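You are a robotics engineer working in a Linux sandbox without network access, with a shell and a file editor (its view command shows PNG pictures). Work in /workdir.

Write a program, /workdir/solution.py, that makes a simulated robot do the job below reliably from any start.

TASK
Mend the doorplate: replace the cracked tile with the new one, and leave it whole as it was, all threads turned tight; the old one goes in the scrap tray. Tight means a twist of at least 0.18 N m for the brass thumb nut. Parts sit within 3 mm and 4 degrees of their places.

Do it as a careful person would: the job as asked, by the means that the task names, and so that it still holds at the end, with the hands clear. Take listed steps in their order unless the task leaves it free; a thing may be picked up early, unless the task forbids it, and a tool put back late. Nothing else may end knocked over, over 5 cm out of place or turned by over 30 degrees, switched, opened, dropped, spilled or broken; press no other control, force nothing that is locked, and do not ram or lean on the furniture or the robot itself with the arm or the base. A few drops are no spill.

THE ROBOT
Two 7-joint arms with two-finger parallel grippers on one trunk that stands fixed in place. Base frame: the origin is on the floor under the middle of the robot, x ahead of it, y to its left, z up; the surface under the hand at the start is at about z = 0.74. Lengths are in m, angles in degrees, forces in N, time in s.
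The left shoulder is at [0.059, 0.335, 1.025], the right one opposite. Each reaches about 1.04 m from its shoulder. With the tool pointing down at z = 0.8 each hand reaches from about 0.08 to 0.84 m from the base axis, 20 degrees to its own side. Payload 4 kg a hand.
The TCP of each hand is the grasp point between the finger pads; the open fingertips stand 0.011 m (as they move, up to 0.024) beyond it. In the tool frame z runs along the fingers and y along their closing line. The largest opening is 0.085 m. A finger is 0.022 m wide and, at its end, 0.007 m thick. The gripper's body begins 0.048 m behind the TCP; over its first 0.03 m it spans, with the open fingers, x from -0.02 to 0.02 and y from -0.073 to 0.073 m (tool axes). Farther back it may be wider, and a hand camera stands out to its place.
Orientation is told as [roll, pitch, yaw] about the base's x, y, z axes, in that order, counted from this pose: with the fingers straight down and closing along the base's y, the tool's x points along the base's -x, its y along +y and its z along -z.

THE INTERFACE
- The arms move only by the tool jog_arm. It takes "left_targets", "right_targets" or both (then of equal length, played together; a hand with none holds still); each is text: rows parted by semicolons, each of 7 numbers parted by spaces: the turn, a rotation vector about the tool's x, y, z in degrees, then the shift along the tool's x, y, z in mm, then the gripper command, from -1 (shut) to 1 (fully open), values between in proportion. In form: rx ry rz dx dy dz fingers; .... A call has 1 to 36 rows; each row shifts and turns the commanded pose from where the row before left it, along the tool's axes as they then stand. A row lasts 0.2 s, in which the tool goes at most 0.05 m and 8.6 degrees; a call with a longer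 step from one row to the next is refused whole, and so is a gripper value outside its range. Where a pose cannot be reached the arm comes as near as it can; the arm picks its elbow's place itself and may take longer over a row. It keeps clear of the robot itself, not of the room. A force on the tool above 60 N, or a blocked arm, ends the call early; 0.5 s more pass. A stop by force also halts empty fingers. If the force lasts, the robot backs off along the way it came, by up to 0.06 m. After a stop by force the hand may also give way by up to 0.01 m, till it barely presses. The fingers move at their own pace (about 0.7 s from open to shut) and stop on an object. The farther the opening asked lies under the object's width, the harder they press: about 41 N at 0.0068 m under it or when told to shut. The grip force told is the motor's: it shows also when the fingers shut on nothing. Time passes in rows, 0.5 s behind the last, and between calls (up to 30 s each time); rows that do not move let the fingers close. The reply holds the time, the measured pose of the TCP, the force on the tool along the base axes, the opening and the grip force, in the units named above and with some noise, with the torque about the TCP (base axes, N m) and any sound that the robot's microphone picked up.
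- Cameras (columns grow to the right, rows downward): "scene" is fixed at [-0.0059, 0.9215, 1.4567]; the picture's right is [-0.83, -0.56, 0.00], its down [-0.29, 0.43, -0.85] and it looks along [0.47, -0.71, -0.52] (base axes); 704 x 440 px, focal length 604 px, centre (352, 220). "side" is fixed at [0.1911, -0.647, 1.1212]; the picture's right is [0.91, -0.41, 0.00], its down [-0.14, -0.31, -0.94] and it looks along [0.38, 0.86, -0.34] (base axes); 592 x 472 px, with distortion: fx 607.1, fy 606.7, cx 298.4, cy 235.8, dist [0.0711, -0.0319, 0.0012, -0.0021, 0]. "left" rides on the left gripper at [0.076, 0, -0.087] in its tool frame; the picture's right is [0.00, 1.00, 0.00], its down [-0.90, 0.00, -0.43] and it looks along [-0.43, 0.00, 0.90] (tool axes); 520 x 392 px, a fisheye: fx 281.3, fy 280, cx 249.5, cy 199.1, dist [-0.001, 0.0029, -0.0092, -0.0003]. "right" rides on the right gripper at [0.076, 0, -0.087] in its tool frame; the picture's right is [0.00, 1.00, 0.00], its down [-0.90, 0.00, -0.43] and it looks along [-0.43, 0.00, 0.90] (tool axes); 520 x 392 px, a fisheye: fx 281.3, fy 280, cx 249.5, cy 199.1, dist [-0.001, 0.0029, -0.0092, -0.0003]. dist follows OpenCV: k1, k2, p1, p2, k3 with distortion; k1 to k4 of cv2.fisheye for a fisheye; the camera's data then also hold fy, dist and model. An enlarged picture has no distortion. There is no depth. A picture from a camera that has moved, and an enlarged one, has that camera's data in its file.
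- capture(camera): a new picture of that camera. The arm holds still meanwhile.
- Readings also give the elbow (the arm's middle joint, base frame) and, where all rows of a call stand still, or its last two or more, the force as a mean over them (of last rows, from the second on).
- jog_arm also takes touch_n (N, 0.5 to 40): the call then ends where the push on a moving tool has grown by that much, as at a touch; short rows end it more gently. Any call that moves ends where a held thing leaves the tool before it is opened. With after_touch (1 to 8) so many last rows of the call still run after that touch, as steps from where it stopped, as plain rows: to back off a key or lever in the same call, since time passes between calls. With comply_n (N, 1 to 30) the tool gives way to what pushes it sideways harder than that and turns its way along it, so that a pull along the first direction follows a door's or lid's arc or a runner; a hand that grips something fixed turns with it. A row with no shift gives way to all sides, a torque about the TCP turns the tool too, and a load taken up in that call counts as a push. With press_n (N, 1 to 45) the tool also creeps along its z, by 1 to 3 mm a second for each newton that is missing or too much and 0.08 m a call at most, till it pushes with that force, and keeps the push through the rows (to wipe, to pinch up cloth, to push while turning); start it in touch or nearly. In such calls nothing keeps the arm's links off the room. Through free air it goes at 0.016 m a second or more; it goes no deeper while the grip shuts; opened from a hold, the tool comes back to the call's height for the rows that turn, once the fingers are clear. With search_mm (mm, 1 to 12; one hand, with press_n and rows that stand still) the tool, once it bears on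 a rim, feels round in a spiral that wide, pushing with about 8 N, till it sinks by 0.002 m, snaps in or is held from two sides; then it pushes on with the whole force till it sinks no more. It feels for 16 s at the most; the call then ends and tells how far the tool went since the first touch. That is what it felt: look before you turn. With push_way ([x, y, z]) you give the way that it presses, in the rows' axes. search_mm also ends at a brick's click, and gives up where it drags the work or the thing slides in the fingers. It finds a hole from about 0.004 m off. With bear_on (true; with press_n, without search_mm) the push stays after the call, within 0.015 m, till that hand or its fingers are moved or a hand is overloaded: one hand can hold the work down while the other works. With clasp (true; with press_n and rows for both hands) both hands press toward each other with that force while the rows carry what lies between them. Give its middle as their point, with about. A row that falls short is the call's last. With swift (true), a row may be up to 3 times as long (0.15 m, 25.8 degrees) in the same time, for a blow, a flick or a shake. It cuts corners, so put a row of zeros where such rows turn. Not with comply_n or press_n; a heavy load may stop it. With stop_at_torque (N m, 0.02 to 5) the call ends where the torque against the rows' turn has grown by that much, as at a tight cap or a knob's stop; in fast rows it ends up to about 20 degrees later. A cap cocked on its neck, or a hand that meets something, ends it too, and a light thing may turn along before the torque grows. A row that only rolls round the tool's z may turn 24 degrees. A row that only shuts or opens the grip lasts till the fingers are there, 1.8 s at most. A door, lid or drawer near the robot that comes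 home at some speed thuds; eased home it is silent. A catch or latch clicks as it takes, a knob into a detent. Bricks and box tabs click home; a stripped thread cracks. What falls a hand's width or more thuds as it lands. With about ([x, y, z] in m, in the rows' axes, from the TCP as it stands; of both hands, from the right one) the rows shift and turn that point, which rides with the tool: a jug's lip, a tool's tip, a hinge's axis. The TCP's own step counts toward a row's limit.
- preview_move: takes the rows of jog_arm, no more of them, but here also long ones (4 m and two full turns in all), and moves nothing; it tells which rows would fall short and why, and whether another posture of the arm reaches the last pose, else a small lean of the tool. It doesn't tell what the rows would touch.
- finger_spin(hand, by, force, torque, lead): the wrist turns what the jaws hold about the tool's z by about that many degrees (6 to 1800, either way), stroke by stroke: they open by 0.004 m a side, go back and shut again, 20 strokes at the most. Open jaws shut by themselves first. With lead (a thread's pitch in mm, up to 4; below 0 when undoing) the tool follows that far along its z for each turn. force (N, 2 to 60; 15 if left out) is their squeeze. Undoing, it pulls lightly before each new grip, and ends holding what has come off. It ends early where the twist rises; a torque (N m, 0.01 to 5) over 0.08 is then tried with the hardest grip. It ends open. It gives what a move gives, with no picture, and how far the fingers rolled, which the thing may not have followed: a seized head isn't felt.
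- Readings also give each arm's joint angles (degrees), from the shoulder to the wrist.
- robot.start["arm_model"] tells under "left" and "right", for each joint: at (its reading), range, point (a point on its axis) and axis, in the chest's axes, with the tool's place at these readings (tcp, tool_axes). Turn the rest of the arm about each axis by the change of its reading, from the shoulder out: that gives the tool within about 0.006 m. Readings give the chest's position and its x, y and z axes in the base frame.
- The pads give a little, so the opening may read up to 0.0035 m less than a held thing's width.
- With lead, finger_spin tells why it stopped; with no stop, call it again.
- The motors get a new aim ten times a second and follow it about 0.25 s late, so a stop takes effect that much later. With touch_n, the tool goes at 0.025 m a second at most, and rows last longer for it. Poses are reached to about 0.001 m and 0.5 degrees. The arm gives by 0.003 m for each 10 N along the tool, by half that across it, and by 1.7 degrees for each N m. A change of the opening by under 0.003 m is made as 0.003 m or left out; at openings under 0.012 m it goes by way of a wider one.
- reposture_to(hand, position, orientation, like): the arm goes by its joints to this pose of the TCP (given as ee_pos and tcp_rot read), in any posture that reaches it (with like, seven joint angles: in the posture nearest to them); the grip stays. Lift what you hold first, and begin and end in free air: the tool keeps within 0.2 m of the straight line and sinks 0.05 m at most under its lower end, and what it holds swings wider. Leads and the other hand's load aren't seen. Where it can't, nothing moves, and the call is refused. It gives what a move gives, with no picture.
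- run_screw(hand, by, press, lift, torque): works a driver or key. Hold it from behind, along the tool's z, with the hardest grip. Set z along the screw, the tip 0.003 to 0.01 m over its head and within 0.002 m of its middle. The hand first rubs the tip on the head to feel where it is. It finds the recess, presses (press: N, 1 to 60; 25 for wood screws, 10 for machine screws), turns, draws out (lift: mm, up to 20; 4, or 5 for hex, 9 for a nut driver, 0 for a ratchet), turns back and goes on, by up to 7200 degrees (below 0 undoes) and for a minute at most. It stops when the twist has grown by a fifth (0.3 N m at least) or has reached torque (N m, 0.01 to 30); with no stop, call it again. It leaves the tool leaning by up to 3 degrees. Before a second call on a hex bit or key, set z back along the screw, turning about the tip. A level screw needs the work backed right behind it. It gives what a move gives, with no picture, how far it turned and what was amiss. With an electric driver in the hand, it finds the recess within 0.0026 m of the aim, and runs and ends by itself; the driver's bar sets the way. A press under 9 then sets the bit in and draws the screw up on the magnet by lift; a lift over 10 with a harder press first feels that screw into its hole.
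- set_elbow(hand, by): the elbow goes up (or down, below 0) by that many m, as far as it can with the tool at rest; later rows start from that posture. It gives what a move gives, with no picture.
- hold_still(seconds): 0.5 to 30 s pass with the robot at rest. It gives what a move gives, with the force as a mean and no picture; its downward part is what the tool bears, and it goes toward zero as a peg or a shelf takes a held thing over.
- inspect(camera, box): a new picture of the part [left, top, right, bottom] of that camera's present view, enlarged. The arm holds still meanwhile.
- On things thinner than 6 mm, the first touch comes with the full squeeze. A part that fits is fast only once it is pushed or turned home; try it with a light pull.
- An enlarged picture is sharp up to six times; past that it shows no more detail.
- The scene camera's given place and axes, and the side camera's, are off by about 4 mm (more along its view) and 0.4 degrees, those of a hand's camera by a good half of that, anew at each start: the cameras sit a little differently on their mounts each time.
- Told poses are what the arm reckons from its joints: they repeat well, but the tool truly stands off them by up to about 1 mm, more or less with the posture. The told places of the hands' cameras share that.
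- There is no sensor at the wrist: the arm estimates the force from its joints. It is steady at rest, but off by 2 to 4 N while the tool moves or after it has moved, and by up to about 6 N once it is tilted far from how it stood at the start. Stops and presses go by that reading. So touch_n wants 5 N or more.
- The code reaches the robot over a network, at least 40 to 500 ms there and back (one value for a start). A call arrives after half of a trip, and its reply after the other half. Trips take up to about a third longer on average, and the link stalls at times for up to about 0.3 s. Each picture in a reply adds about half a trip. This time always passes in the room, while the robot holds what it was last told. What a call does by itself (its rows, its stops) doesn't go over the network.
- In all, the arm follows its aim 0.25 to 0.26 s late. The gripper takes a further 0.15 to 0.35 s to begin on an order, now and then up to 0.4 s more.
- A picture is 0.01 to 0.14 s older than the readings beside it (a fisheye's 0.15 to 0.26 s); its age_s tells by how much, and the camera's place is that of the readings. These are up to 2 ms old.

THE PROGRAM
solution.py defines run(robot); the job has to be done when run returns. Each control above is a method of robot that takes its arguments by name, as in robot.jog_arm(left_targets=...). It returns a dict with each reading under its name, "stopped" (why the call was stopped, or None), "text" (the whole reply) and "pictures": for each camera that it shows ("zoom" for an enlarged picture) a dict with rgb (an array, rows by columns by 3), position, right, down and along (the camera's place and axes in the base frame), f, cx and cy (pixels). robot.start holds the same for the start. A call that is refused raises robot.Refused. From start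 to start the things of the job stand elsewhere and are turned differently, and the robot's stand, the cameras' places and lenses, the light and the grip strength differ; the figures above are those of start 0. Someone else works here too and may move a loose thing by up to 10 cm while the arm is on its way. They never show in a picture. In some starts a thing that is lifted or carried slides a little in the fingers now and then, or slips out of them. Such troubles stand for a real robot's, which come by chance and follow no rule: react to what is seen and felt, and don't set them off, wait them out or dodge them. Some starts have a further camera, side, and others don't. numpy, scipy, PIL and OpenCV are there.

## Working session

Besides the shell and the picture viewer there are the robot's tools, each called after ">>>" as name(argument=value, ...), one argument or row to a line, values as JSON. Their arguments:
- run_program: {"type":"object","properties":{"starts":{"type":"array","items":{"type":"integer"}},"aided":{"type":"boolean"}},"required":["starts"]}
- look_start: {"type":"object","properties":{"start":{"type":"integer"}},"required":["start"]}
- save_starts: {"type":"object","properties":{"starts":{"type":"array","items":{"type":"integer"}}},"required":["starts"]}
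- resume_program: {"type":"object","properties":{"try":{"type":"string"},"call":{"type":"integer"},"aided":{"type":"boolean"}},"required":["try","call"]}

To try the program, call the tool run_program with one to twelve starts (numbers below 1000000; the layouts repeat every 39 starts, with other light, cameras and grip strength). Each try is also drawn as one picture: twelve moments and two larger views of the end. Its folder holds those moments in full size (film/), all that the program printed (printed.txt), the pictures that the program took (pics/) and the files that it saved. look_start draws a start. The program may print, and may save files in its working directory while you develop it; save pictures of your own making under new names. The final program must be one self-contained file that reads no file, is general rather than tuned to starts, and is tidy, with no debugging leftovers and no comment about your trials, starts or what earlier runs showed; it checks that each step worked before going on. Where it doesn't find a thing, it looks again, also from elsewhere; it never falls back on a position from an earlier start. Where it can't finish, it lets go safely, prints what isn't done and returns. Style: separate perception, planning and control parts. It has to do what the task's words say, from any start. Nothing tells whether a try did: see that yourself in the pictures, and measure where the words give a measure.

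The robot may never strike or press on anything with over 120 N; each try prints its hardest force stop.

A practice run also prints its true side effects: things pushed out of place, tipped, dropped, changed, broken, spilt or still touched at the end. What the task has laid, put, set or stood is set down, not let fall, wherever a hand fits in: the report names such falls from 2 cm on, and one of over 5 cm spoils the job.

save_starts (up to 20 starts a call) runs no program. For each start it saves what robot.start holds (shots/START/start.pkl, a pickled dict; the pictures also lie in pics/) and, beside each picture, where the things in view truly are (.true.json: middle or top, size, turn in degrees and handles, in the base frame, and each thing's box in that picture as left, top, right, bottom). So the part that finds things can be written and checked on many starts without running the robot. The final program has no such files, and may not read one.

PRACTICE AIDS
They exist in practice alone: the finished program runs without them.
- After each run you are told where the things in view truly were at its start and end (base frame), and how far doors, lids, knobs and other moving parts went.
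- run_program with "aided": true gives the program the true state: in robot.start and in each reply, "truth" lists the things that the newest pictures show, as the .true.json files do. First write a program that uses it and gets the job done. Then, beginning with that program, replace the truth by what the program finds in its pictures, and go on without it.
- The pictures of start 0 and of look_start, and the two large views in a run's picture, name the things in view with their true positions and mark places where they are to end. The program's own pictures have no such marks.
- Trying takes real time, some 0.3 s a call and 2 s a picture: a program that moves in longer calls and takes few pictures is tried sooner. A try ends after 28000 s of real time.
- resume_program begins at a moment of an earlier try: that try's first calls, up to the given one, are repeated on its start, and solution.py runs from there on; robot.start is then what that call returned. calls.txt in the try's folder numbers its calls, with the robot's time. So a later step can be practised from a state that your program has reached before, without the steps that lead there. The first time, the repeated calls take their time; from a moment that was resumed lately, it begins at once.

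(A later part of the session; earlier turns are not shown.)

View /workdir/pics/m1.png

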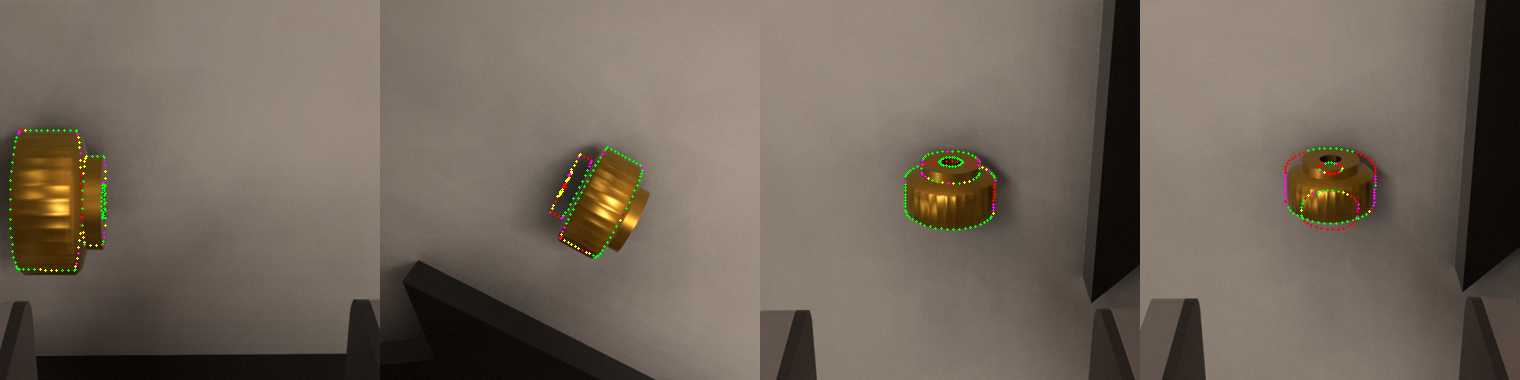

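```bash
cd /workdir; ls; wc -l src/* src_017/*; cat src/00_head.py src/10_parts.py
```

```text
build.sh
dev
list.txt
mont.py
pics
runs
shots
solution.py
src
src_016
src_017
start0
tools_list.py
tools_list2.py
   105 src/00_head.py
   164 src/10_parts.py
   368 src/20_perception.py
   121 src/30_planning.py
   264 src/40_control.py
   551 src/50_job.py
    93 src_017/00_head.py
   121 src_017/10_parts.py
   326 src_017/20_perception.py
   121 src_017/30_planning.py
   264 src_017/40_control.py
   551 src_017/50_job.py
  3049 total
"""Mend the doorplate: swap its cracked tile for the new one and screw it together again.

The file has five parts: geometry, the shapes of the parts, perception, planning and control,
followed by the job itself. Lengths are in metres and angles in degrees unless a name says
otherwise. A pose is a 4 x 4 matrix in the base frame.
"""
import copy
from contextlib import suppress
from dataclasses import dataclass, replace
from functools import cache, partial

import cv2
import numpy as np
from scipy import fft, ndimage
from scipy.spatial.transform import Rotation

MM = 0.001


class Trouble(Exception):
    """A step cannot be finished."""


class Slipped(Trouble):
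    """The part is not in the fingers."""


class Blocked(Trouble):
    """The hand met something, or could not get where it was sent."""


# ======================================================================================
# Geometry
# ======================================================================================

def pose_at(position=(0, 0, 0), yaw=0.0, tilt=(0, 0)):
    """The pose that is turned by `yaw` about z, then tilted by a level rotation vector."""
    pose = np.eye(4)
    turn = Rotation.from_rotvec([*tilt, 0], degrees=True) * Rotation.from_euler('z', yaw, degrees=True)
    pose[:3, :3] = turn.as_matrix()
    pose[:3, 3] = position
    return pose


def tilt_of(pose):
    axis = np.array([-pose[1, 2], pose[0, 2]])
    size = np.linalg.norm(axis)
    return axis / max(size, 1e-9) * np.degrees(np.arctan2(size, pose[2, 2]))


def yaw_of(pose):
    level = pose_at(tilt=-tilt_of(pose)) @ pose
    return bearing(level[:2, 0])


def bearing(vector):
    return np.degrees(np.arctan2(vector[1], vector[0]))


def heading(angle):
    return np.array([np.cos(np.radians(angle)), np.sin(np.radians(angle))])


def nearest(angle, to, period=360):
    """The angle plus the whole number of periods that brings it nearest to `to`."""
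    return angle + period * round((to - angle) / period)


def moved(pose, shift, turn=(0, 0, 0)):
    """The pose shifted along the base axes and turned about its own origin."""
    result = pose.copy()
    result[:3, :3] = Rotation.from_rotvec(turn, degrees=True).as_matrix() @ pose[:3, :3]
    result[:3, 3] += shift
    return result


def raised(pose, height):
    return moved(pose, (0, 0, height))


def transform(pose, points):
    return np.asarray(points) @ pose[:3, :3].T + pose[:3, 3]


def gap(a, b):
    """The level distance between two poses."""
    return np.linalg.norm(a[:2, 3] - b[:2, 3])


def angle_between(a, b):
    return np.degrees(Rotation.from_matrix(a[:3, :3].T @ b[:3, :3]).magnitude())


def differs(a, b, distance=8 * MM, angle=8):
    return np.linalg.norm(a[:3, 3] - b[:3, 3]) > distance or angle_between(a, b) > angle


def leans(pose):
    return pose[2, 2] < np.cos(np.radians(20))


def box(xs, ys, zs):
    return np.array([(x, y, z) for x in xs for y in ys for z in zs])


# ======================================================================================
# Shapes. A part's origin is under its middle, with x along the plate and y up the digits.
# A hand's origin is its TCP, with z up the fingers, y across them and the camera towards -x.
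# ======================================================================================

BRIGHT = np.array([1, 1, 1]) / 3        # weights of red, green and blue by which a part
WARM = np.array([1, 0, -1]) / 1.5       # stands out from what lies around it
RED = np.array([1, -1, 0]) / 1.5
EITHER = np.zeros(3)                    # for edges that may be of any contrast

TABLE_Z = 0.74
BACK_TOP = 16 * MM                      # heights over the plate's underside
STUD_TOP = 44 * MM
POCKETS_X = (-49 * MM, 0, 49 * MM)
STUDS_X = (-91 * MM, 91 * MM)
BAR_WIDTH = 11 * MM                     # of the frame, between two of its windows
THREAD_PITCH = 1 * MM
THREAD_TURNS = 6
NUT_FLATS = 45                          # the pads lie well on the knurl at every such turn
TRAY_FLOOR = 4 * MM


@dataclass(eq=False)
class Outline:
    """The upright wall of a polygon: points along it, and normals that point out of the material."""
    points: np.ndarray
    normals: np.ndarray
    bottom: float
    top: float
    colour: np.ndarray
    taper: float            # how far its foot stands back from its top
    hole: bool              # a hole's foot lies in shadow, so only its rim is measured
    sides: bool             # whether its upright edges are measured too


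@dataclass(eq=False)
class Part:
    name: str
    size: tuple             # length, width, height
    symmetry: int           # the turn that leaves its look unchanged; 0 for a round part
    outlines: list          # the outlines by which it is measured
    rough: list = None      # those by which it is found, where they differ
    tumbled: list = None    # those by which it is measured on its side or its back
    seat: float = 0.0       # how high over the plate's underside it belongs
    tips: float = 0.0       # how high over its underside the fingertips hold it; 0 if it is never lifted
    slack: float = 0.1 * MM  # how exactly the outlines follow it

    @property
    def middle(self):
        return np.array([0, 0, self.size[2] / 2])

    def seat_at(self, x):
        return pose_at((x, 0, self.seat))

    def hull(self, pose, margin=0.0):
        x, y, z = np.array(self.size) / 2 + margin
        return transform(pose, box((-x, x), (-y, y), (-z, z)) + self.middle)

    def extent(self, direction):
        """Its size along one of its own directions."""
        x, y, z = np.abs(direction) * self.size
        return (x + y if self.symmetry else np.hypot(x, y)) + z

    def lowest(self, pose):
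        return transform(pose, self.middle)[2] - self.extent(pose[2, :3]) / 2

    def tipped(self, pose, tilt):
        """The pose turned about the part's middle by a level rotation vector."""
        return moved(pose @ pose_at(self.middle), 0, (*tilt, 0)) @ pose_at(-self.middle)

    def rest(self, pose):
        """Its pose when it lies on the origin with the same side up as in the given pose."""
        over = nearest(0, np.degrees(np.arccos(np.clip(pose[2, 2], -1, 1))), 90)
        spin = bearing(pose[2, :2]) * (over == 90)
        turn = pose_at(tilt=(0, -over)) @ pose_at(yaw=-nearest(0, spin, 90) if self.symmetry else -spin)
        return pose_at((0, 0, self.extent(turn[2, :3]) / 2)) @ turn @ pose_at(-self.middle)

    def footing(self, pose):
        """The frame under the part's middle on whatever it lies on."""
        return pose @ np.linalg.inv(self.rest(pose))


def outline(corners_mm, bottom_mm, top_mm, colour, step_mm=2.0, taper_mm=0.0, hole=False, sides=False):
    """Samples a polygon whose corners run anticlockwise."""
    corners = np.array(corners_mm, float)
    points, normals = [], []
    for start, end in zip(corners, np.roll(corners, -1, axis=0)):
        length = np.linalg.norm(end - start)
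        count = max(1, round(length / step_mm))
        for share in (np.arange(count) + 0.5) / count:
            points.append(start + share * (end - start))
            normals.append(np.array([end[1] - start[1], start[0] - end[0]]) / length)
    return Outline(np.array(points) * MM, np.array(normals) * (-1 if hole else 1),
                   bottom_mm * MM, top_mm * MM, colour, taper_mm * MM, hole, sides)


def rectangle(length, width, x=0.0):
    return [(x + length / 2 * a, width / 2 * b) for a, b in ((1, -1), (1, 1), (-1, 1), (-1, -1))]


def circle(diameter, x=0.0, count=48):
    return [(x, 0) + diameter / 2 / np.cos(np.pi / count) * heading(360 * k / count) for k in range(count)]


def frame_edges(seat_mm):
    walls = (seat_mm + 0.4, seat_mm + 8, WARM, 3)
    windows = [outline(rectangle(38, 42, x / MM), *walls, hole=True) for x in POCKETS_X]
    return [outline(rectangle(214, 58), *walls), *windows]


ZIGZAG = [(144.9, -48), (128.9, -32), (149.9, -16), (131.3, 0), (149.6, 16), (130.8, 32), (147.2, 48)]
SEVEN = [(-8.2, -16.6), (-2.4, -16.6), (10.5, 14.6), (10.5, 16.5), (-10.65, 16.5), (-10.65, 7.15),
         (-8.6, 7.15), (-7.5, 11.05), (5.5, 11.05)]

BACK_EDGE = outline(ZIGZAG + [(-x, -y) for x, y in ZIGZAG], 0, 16, -BRIGHT, 3)
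SPACER_EDGES = [outline(circle(18, x / MM), 25, 25, WARM) for x in STUDS_X]
DIGIT_EDGE = outline(SEVEN, 13, 13, -WARM, 1)
NUT_FACE = [outline(circle(24.1), 15, 15, EITHER), outline(circle(6.4, count=24), 15, 15, EITHER)]
NUT_BODY = [outline(circle(25), 5, 14.6, WARM, sides=True), outline(circle(16, count=32), 0, 3, EITHER, sides=True),
            NUT_FACE[1], outline(circle(6.4, count=24), 0, 0, EITHER)]

PLATE = Part('doorplate', (0.3, 0.096, BACK_TOP), 180, [BACK_EDGE, *frame_edges(25)])
BARE_PLATE = replace(PLATE, outlines=[BACK_EDGE, *SPACER_EDGES])
STUD = Part('stud', (0.008, 0.008, STUD_TOP), 0, [outline(circle(4, count=24), 44, 44, EITHER)])
FRAME = Part('tile frame', (0.214, 0.058, 0.008), 180, frame_edges(0), seat=25 * MM, tips=1.5 * MM)
NEW_TILE = Part('new tile', (0.044, 0.05, 0.013), 360, [DIGIT_EDGE, outline(rectangle(44, 50), 1, 12, BRIGHT)],
                tumbled=[outline(rectangle(44, 50), 0.5, 12.5, BRIGHT, sides=True)], seat=12 * MM, tips=6 * MM)
OLD_TILE = replace(NEW_TILE, name='cracked tile')
DIGIT = replace(NEW_TILE, name='digit', outlines=[DIGIT_EDGE])
NUT = Part('thumb nut', (0.025, 0.025, 0.015), 0, NUT_FACE, [outline(circle(25.5), 5, 14, WARM)], NUT_BODY,
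           seat=33 * MM, tips=6 * MM)
TRAY = Part('scrap tray', (0.12, 0.11, 0.024), 180, [outline(rectangle(120, 110), 1, 24, RED, 4, taper_mm=2.5)],
            slack=0.8 * MM)

FINGER_WIDTH = 22 * MM
FULL_OPENING = 85 * MM


def finger_reach(opening):
    """How far the fingertips stand beyond the TCP; they swing on links as they shut."""
    return np.sqrt(0.0575 ** 2 - (0.037 - (FULL_OPENING - opening) / 2) ** 2) - 0.033


def gripper_solids(pose, opening):
    """Convex solids that cover the gripper as its own camera sees it."""
    solids = [box((-0.024, 0.024), (-0.075, 0.075), (0.046, 0.08))]
    for side in (-1, 1):
        inner, tip = side * (opening / 2 - 0.0005), -finger_reach(opening) - 0.001
        solids.append(box((-0.012, 0.012), (inner, inner + side * 0.016), (tip, tip + 0.04)))
        solids.append(np.vstack([box((-0.015, 0.015), (inner, inner + side * 0.03), (tip + 0.04,)),
                                 box((-0.021, 0.021), (side * 0.012, side * 0.08), (0.05,))]))
    return [transform(pose, solid) for solid in solids]


@cache
def gripper_points(opening):
    """The corners of the fingers, the body, the camera and the wrist: what could run into something."""
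    fingers = [box((-0.011, 0, 0.011), np.outer((-1, 1), (opening / 2, opening / 2 + thickness)).ravel(),
                   (up - finger_reach(opening),)) for up, thickness in ((0, 0.007), (0.02, 0.012))]
    return np.vstack([*fingers, box((-0.02, 0.02), (-0.073, -0.035, 0, 0.035, 0.073), (0.048,)),
                      box((-0.1, -0.06), (-0.025, 0, 0.025), (0.07, 0.11)),
                      box((-0.045, 0.045), (-0.045, 0, 0.045), (0.11, 0.17, 0.23))])
```

```bash
cd /workdir; cat src/20_perception.py
```

```text
# ======================================================================================
# Perception
# ======================================================================================

class Camera:
    """A lens, the pose that the robot tells for it, and how it truly sits relative to that pose."""

    def __init__(self, picture, mount=np.eye(4)):
        self.picture = picture
        self.told = np.eye(4)
        self.told[:3] = np.column_stack([picture[key] for key in ('right', 'down', 'along', 'position')])
        self.mount = mount

    @property
    def eye(self):
        return (self.told @ self.mount)[:3, 3]

    def mounted(self, mount):
        other = copy.copy(self)
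        other.mount = mount
        return other

    def project(self, points):
        """Pixel coordinates of points; those that the lens cannot see land far outside the picture."""
        pose = self.told @ self.mount
        x, y, z = np.moveaxis((points - pose[:3, 3]) @ pose[:3, :3], -1, 0)
        lens, dist = self.picture.get('model'), self.picture.get('dist')
        if lens == 'fisheye':
            radius = np.maximum(np.hypot(x, y), 1e-9)
            angle = np.arctan2(radius, z)
            scale = angle * np.polyval([*dist[::-1], 1], np.minimum(angle, 1.2) ** 2) / radius
            a, b = x * scale, y * scale
        else:
            a, b = x / np.maximum(z, 0.01), y / np.maximum(z, 0.01)
            if dist is not None:
                k1, k2, p1, p2, k3 = dist
                square = np.minimum(a * a + b * b, 0.8)
                scale = np.polyval([k3, k2, k1, 1], square)
                a, b = (a * scale + 2 * p1 * a * b + p2 * (square + 2 * a * a),
                        b * scale + 2 * p2 * a * b + p1 * (square + 2 * b * b))
        f = self.picture['f']
        pixels = np.stack([f * a + self.picture['cx'], self.picture.get('fy', f) * b + self.picture['cy']], -1)
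        return np.clip(pixels, -20000, 20000)

    def pixel_size(self, point):
        return np.linalg.norm(point - self.eye) / self.picture['f']

    def box_around(self, points):
        """The part of the picture that holds the points: left, top, right, bottom."""
        pixels = self.project(points)
        size = np.array(self.picture['rgb'].shape[1::-1])
        low, high = np.clip(pixels.min(0), 0, size), np.clip(pixels.max(0), 0, size)
        half = np.maximum((high - low) / 2, 35)
        middle = np.clip((low + high) / 2, half, size - half)
        return [int(value) for value in (*(middle - half), *(middle + half))]


class View(Camera):
    """A picture to measure in. `hidden` lists convex solids that stand in front of the scene."""

    def __init__(self, picture, mount=np.eye(4), hidden=()):
        super().__init__(picture, mount)
        self.rgb = picture['rgb'].astype(np.float32)
        self.clear = np.zeros(self.rgb.shape[:2], np.uint8)
        self.clear[3:-3, 3:-3] = 1
        for solid in hidden:
            self.hide(solid)

    def hide(self, solid):
        shares = np.linspace(0, 1, 5)[:, None, None, None]
        pixels = self.project((shares * solid + (1 - shares) * solid[:, None]).reshape(-1, 3))
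        cv2.fillConvexPoly(self.clear, cv2.convexHull(pixels.astype(np.int32)), 0)

    @staticmethod
    def sample(image, pixels):
        return cv2.remap(image, pixels.astype(np.float32), None, cv2.INTER_LINEAR, borderMode=cv2.BORDER_REPLICATE)

    def sees(self, pixels):
        return self.sample(self.clear, pixels) > 0

    def from_above(self, grid, z):
        """The picture laid out on a level grid at height z, and the cells that it shows."""
        blur = 0.4 * grid.cell / self.pixel_size(np.array([*grid.centre, z]))
        pixels = self.project(np.dstack([grid.xy, np.full(grid.xy.shape[:2], z)]))
        return self.sample(cv2.GaussianBlur(self.rgb, (0, 0), max(blur, 0.3)), pixels), self.sees(pixels)


class Grid:
    """Square cells over a level area; the first index runs along x, the second along y."""

    def __init__(self, centre, reach, cell):
        self.centre, self.cell = np.array(centre[:2]), cell
        self.count = fft.next_fast_len(int(2 * reach / cell) + 1)
        steps = (np.arange(self.count) - self.count // 2) * cell
        self.xy = self.centre + np.stack(np.meshgrid(steps, steps, indexing='ij'), -1)

    def distance_from(self, part, pose):
        """How far each cell is from the part's footprint."""
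        beyond = np.abs((self.xy - pose[:2, 3]) @ pose[:2, :2]) - np.array(part.size[:2]) / 2
        return np.linalg.norm(np.maximum(beyond, 0), axis=-1)


def silhouette_field(view, grid, z, wall):
    """Edge directions, as complex numbers that point into the material, where such a wall would show them.

    A wall that faces the camera ends at its foot, any other at its top.
    """
    to_eye = (view.eye[:2] - grid.xy) @ np.array([1, 1j])
    field = np.zeros(to_eye.shape, np.complex64)
    for height, side in ((wall.top, 1), (wall.bottom, -1)):
        image, seen = view.from_above(grid, z + height)
        dx, dy = np.gradient(cv2.GaussianBlur(image @ wall.colour, (0, 0), 1.0))
        slope = (dx + 1j * dy) * ndimage.binary_erosion(seen, iterations=2)
        field += slope / (np.abs(slope) + 3.0) * (side * (slope * to_eye.conj()).real > 0)
    return field


def match(view, part, centre, reach, count=3):
    """Rough level poses of the part within `reach` of `centre`, by its edges; the likeliest first."""
    length = max(part.size)
    grid = Grid(centre, reach + length / 2, np.clip(length / 35, 1 * MM, 2.5 * MM))
    walls, groups = part.rough or part.outlines, {}
    for wall in walls:
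        groups.setdefault((wall.bottom, wall.top, *wall.colour), []).append(wall)
    spectra = [fft.fft2(silhouette_field(view, grid, centre[2], group[0])) for group in groups.values()]
    best = np.full((grid.count, grid.count), -1.0, np.float32)
    best_yaw = np.zeros_like(best)
    for yaw in np.arange(0, max(part.symmetry, 1), np.degrees(5 * grid.cell / length)):
        turn = np.exp(1j * np.radians(yaw))
        total = 0
        for group, spectrum in zip(groups.values(), spectra):
            points = np.vstack([wall.points for wall in group]) @ np.array([1, 1j]) * turn / grid.cell
            inward = -np.vstack([wall.normals for wall in group]) @ np.array([1, 1j]) * turn
            template = np.zeros(best.shape, np.complex64)
            np.add.at(template, (np.round(points.real).astype(int), np.round(points.imag).astype(int)), inward)
            total = total + spectrum * fft.fft2(template).conj()
        score = fft.ifft2(total).real / sum(len(wall.points) for wall in walls)
        best_yaw[score > best] = yaw
        best = np.maximum(best, score)
    best[np.linalg.norm(grid.xy - grid.centre, axis=-1) > reach] = -1
    found = []
    for _ in range(count):
        peak = np.unravel_index(np.argmax(best), best.shape)
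        if best[peak] > 0.1:
            found.append((best[peak], pose_at([*grid.xy[peak], centre[2]], best_yaw[peak])))
        best[np.linalg.norm(grid.xy - grid.xy[peak], axis=-1) < min(part.size[:2]) / 2] = -1
    return found


@dataclass
class Edges:
    """Points of a part, paired with the edges that a view shows near them."""
    points: np.ndarray      # in the part's frame
    normals: np.ndarray
    pixels: np.ndarray      # where the edge is seen
    across: np.ndarray      # the edge's normal in the picture
    weight: np.ndarray      # 0 where no edge is seen, 1 at a strong one
    scale: float            # metres per pixel

    def misfit(self, view, pose):
        return np.sum((view.project(transform(pose, self.points)) - self.pixels) * self.across, 1) * self.scale


def silhouette(wall, eye):
    """Yields the stretches of a wall that outline it for this eye: points, ways along and ways out of the material."""
    if wall.top == wall.bottom and (eye[2] > wall.top) != (wall.top > 0):
        return
    up = np.array([0, 0, 1])
    points, normals = (np.pad(values, ((0, 0), (0, 1))) for values in (wall.points, wall.normals))
    tangents = np.cross(up, normals)
    facing = np.sum((eye - points) * normals, 1) > 0
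    rim = facing != (eye[2] > wall.top)
    yield points[rim] + wall.top * up, tangents[rim], normals[rim] + up
    if not wall.hole:
        foot = facing != (eye[2] < wall.bottom)
        yield points[foot] - wall.taper * normals[foot] + wall.bottom * up, tangents[foot], normals[foot] - up
    if wall.sides and abs(eye[2]) < 1.5 * np.linalg.norm(eye[:2]):
        heights = np.arange(wall.bottom + 1 * MM, wall.top - 0.5 * MM, 1 * MM)[:, None]
        for k in np.flatnonzero(facing != np.roll(facing, 1)):
            ways = np.tile([up, (normals[k] + normals[k - 1]) / 2], (len(heights), 1, 1))
            yield (points[k] + points[k - 1]) / 2 + heights * up, ways[:, 0], ways[:, 1]


def find_edges(view, walls, pose, reach):
    """Looks up to `reach` to both sides of the walls' silhouette for an edge of the right contrast."""
    eye = transform(np.linalg.inv(pose), view.eye)
    stretches = [(*stretch, np.tile(wall.colour, (len(stretch[0]), 1)))
                 for wall in walls for stretch in silhouette(wall, eye)]
    if not stretches:
        raise Trouble('a camera looks at a part from behind')
    points, tangents, normals, colours = map(np.vstack, zip(*stretches))
    pixels, along, outward = (view.project(transform(pose, points + 0.1 * MM * way)) for way in (0, tangents, normals))
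    along = (along - pixels) / (np.linalg.norm(along - pixels, axis=1, keepdims=True) + 1e-9)
    across = np.column_stack([-along[:, 1], along[:, 0]])
    across *= np.sign(np.sum(across * (outward - pixels), 1, keepdims=True))

    scale = view.pixel_size(pose[:3, 3])
    span = max(reach / scale, 1.5)
    offsets = np.arange(-np.ceil(span) - 4, np.ceil(span) + 4.1, 0.5)
    lines = pixels[:, None] + offsets[:, None] * across[:, None]
    profile = np.mean([view.sample(view.rgb, lines + k * along[:, None]) for k in (-1.5, -0.5, 0.5, 1.5)], axis=0)
    drop = -2 * ndimage.gaussian_filter1d(profile, 2.0, axis=1, order=1)
    strength = np.where(colours.any(1)[:, None], np.einsum('nkc,nc->nk', drop, colours),
                        np.linalg.norm(drop, axis=2) / np.sqrt(3))
    left, middle, right = strength[:, :-2], strength[:, 1:-1], strength[:, 2:]
    offsets = offsets[1:-1]
    peaks = (middle >= left) & (middle > right) & (np.abs(offsets) <= span) & view.sees(lines)[:, 1:-1]
    merit = np.where(peaks, middle * (1 - 0.6 * (offsets / span) ** 2), 0)
    at = np.arange(len(points)), np.argmax(merit, 1)
    refined = offsets[at[1]] + 0.25 * (right - left)[at] / np.maximum((2 * middle - left - right)[at], 1e-6)
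    weight = np.clip((merit[at] - 1.0) / 4.0, 0, 1)
    shown = view.sees(pixels[:, None])[:, 0]
    refined = np.where(weight > 0, refined, 0)
    found = points, normals[:, :2], pixels + refined[:, None] * across, across, weight
    return Edges(*(values[shown] for values in found), scale)


@dataclass
class Fit:
    pose: np.ndarray
    support: float          # the share of the edges in view, lengthways and crossways, that the pictures confirm
    mount: np.ndarray


SURE, LIKELY = 0.55, 0.4    # the support that tells a part from other things, and that places a part known to be there


# How far a guess may be off along, and about, its level x and y and the vertical.
KNOWN = (2 * MM, 2 * MM, 0.7 * MM, 0.15, 0.15, 2)
LYING = (10 * MM, 10 * MM, 1 * MM, 0.3, 0.3, 10)
LOOSE = (10 * MM, 10 * MM, 10 * MM, 15, 15, 15)
HELD = (5 * MM, 2 * MM, 3 * MM, 1, 8, 1)
SEATED = (10 * MM, 10 * MM, 3 * MM, 3, 3, 5)
MOUNT_PLAY = (3 * MM, 3 * MM, 3 * MM, 0.3, 0.3, 0.3)


def fit(views, part, guess, play, reach=4 * MM, calibrate=False):
    """Refines a pose till the part's edges lie on those in the views.

    With `calibrate`, the way that the camera sits on its mount is refined as well.
    """
    spread = np.array([*play, *(MOUNT_PLAY if calibrate else ())])
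    walls = part.tumbled if part.tumbled and guess[2, 2] < 0.6 else part.outlines
    level = pose_at(transform(guess, part.middle), yaw_of(guess))
    local = np.linalg.inv(level) @ guess

    def unpack(state):
        change = state * spread
        pose = level @ moved(np.eye(4), change[:3], change[3:6]) @ local
        if not calibrate:
            return pose, views
        return pose, [view.mounted(moved(np.eye(4), change[6:9], change[9:])) for view in views]

    def misfit(state):
        pose, cameras = unpack(state)
        return np.concatenate([edges.misfit(camera, pose) for camera, edges in zip(cameras, pairs)])

    state = np.zeros(len(spread))
    for search in reach * np.array([1, 0.7, 0.45, 0.3, 0.2, 0.2]):
        pose, cameras = unpack(state)
        pairs = [find_edges(camera, walls, pose, max(search, 0.5 * MM + part.slack)) for camera in cameras]
        strength = np.concatenate([edges.weight for edges in pairs])
        noise = np.concatenate([np.full(len(edges.weight), np.hypot(part.slack, 0.3 * edges.scale)) for edges in pairs])
        for _ in range(4):
            residual = misfit(state)
            slopes = np.column_stack([misfit(state + 1e-3 * unit) - residual for unit in np.eye(len(state))]) / 1e-3
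            weight = strength / (1 + (residual / np.maximum(search / 4, noise)) ** 2) ** 2 / noise ** 2 / 8
            state = state - np.linalg.solve(slopes.T @ (slopes * weight[:, None]) + np.eye(len(state)),
                                            slopes.T @ (weight * residual) + state)
    confirmed = strength * (np.abs(misfit(state)) < 3 * noise)
    facing = np.vstack([edges.normals for edges in pairs]) ** 2
    too_few = max(8, 0.07 * len(views) * sum(len(wall.points) for wall in walls))
    pose, cameras = unpack(state)
    return Fit(pose, np.sqrt(np.prod(confirmed @ facing / np.maximum(facing.sum(0), too_few))), cameras[0].mount)


def turned_like(part, pose, guess):
    """Of the poses in which the part looks the same, the one that is turned most like the guess."""
    turn = yaw_of(np.linalg.inv(pose) @ guess)
    return pose @ pose_at(yaw=nearest(0, turn, part.symmetry) if part.symmetry else turn)


def laid(view, part, pose, tilt, z):
    """The pose tipped, and slid along the line of sight till the part's lowest point is at height z."""
    pose = part.tipped(pose, tilt)
    sight = view.eye - transform(pose, part.middle)
    return moved(pose, sight * (z - part.lowest(pose)) / sight[2])


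def tumbles(view, part, pose):
    """The other ways in which a part may have come to lie where it seems to lie upright."""
    ways = [(35, axis) for axis in range(0, 360, 90)]
    if part.tumbled:
        ways += [(90, axis) for axis in range(0, 360, 90 if part.symmetry else 30)] + [(180, 0)]
    return [laid(view, part, pose, angle * heading(yaw_of(pose) + axis), pose[2, 3]) for angle, axis in ways]


def has_right_face(view, part, pose):
    """Tells the tiles apart by the brown chip where the cracks meet, and their blank backs from their faces."""
    def warmth(x, y, z, size):
        steps = np.linspace(-size, size, 15)
        pixels = view.project(transform(pose, box(x + steps, y + steps, (z,)) * MM))
        return view.sample(view.rgb, pixels[None]) @ WARM

    if part not in (NEW_TILE, OLD_TILE) or abs(pose[2, 2]) < 0.6:
        return True
    if pose[2, 2] < 0:
        return np.ptp(np.percentile(warmth(0, 0, 0, 17), (3, 60))) < 10
    return (np.median(warmth(0, 0, 13, 2)) - np.median(warmth(-12, -5, 13, 2)) > 10) == (part is OLD_TILE)


def measure(view, part, guess, play=None, reach=15 * MM, least=SURE):
    """The pose of the part within `reach` of the guess, or None if the view does not show it there.

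    With no `play` given, a part that can be lifted may have fallen over or come to lie on something. It counts
    as lying level at the guessed height unless another pose fits clearly better.
    """
    def attempt(start, freedom):
        found = fit([view], part, start, freedom)
        return found if has_right_face(view, part, found.pose) else replace(found, support=0)

    best = attempt(guess, play or LYING)
    if best.support < 0.85:
        footing = part.footing(guess)
        starts = [pose for _, pose in match(view, part, footing[:3, 3], reach, 2)]
        if part.tips and not play:
            starts += [guess, *tumbles(view, part, (*starts, footing)[0])]
            other = max((attempt(start, LOOSE) for start in starts), key=lambda found: found.support)
            level = attempt(laid(view, part, other.pose, -tilt_of(part.footing(other.pose)), footing[2, 3]), LYING)
            others = [level if level.support > other.support - 0.08 else other]
        else:
            others = [attempt(turned_like(part, start, guess), play or LYING) for start in starts]
        best = max((best, *others), key=lambda found: found.support + 0.05 * (found is best))
    return turned_like(part, best.pose, guess) if best.support > least else None


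def find_seven(views, plate):
    """The plate's pose with y up its digits, and the x of the pocket that holds the seven."""
    choices = [(plate @ pose_at(yaw=turn), x) for turn in (0, 180) for x in POCKETS_X]
    scores = [fit(views, DIGIT, pose @ DIGIT.seat_at(x), KNOWN, 2 * MM).support for pose, x in choices]
    if max(scores) < 1.4 * sorted(scores)[-2]:
        raise Trouble('the digits of the doorplate cannot be read')
    return choices[int(np.argmax(scores))]


def bare_table(view, grid, plate):
    """The cells that show plain table joined to that around the plate, and the cells that the view shows at all.

    Things and the table's rim have sharp edges, which shadows and patches of sun have not.
    """
    image, seen = view.from_above(grid, plate[2, 3])
    tone = np.log(image + 10)
    fine, coarse = (np.linalg.norm(np.gradient(cv2.GaussianBlur(tone, (0, 0), blur), axis=(0, 1)), axis=0).max(-1)
                    for blur in (0.7, 2.0))
    distance = grid.distance_from(PLATE, plate)
    around = seen & (distance > 0.02) & (distance < 0.08)
    if not around.any():
        return around, around
    grain = 0.004 + 1.3 * np.percentile(fine[seen], 30)
    tint = tone - np.median(tone[around], axis=0)
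    plain = seen & (fine - 1.5 * coarse < grain) & (coarse < 0.07)
    plain = ndimage.binary_erosion(plain, iterations=3) & (np.abs(tint @ WARM) < 0.23) & (tint[..., 1] > -0.9)
    regions, _ = ndimage.label(plain)
    joined = np.isin(regions, regions[around & plain])
    seen = ndimage.binary_erosion(seen, iterations=3)
    return ndimage.binary_dilation(joined, iterations=3) & seen, seen
```

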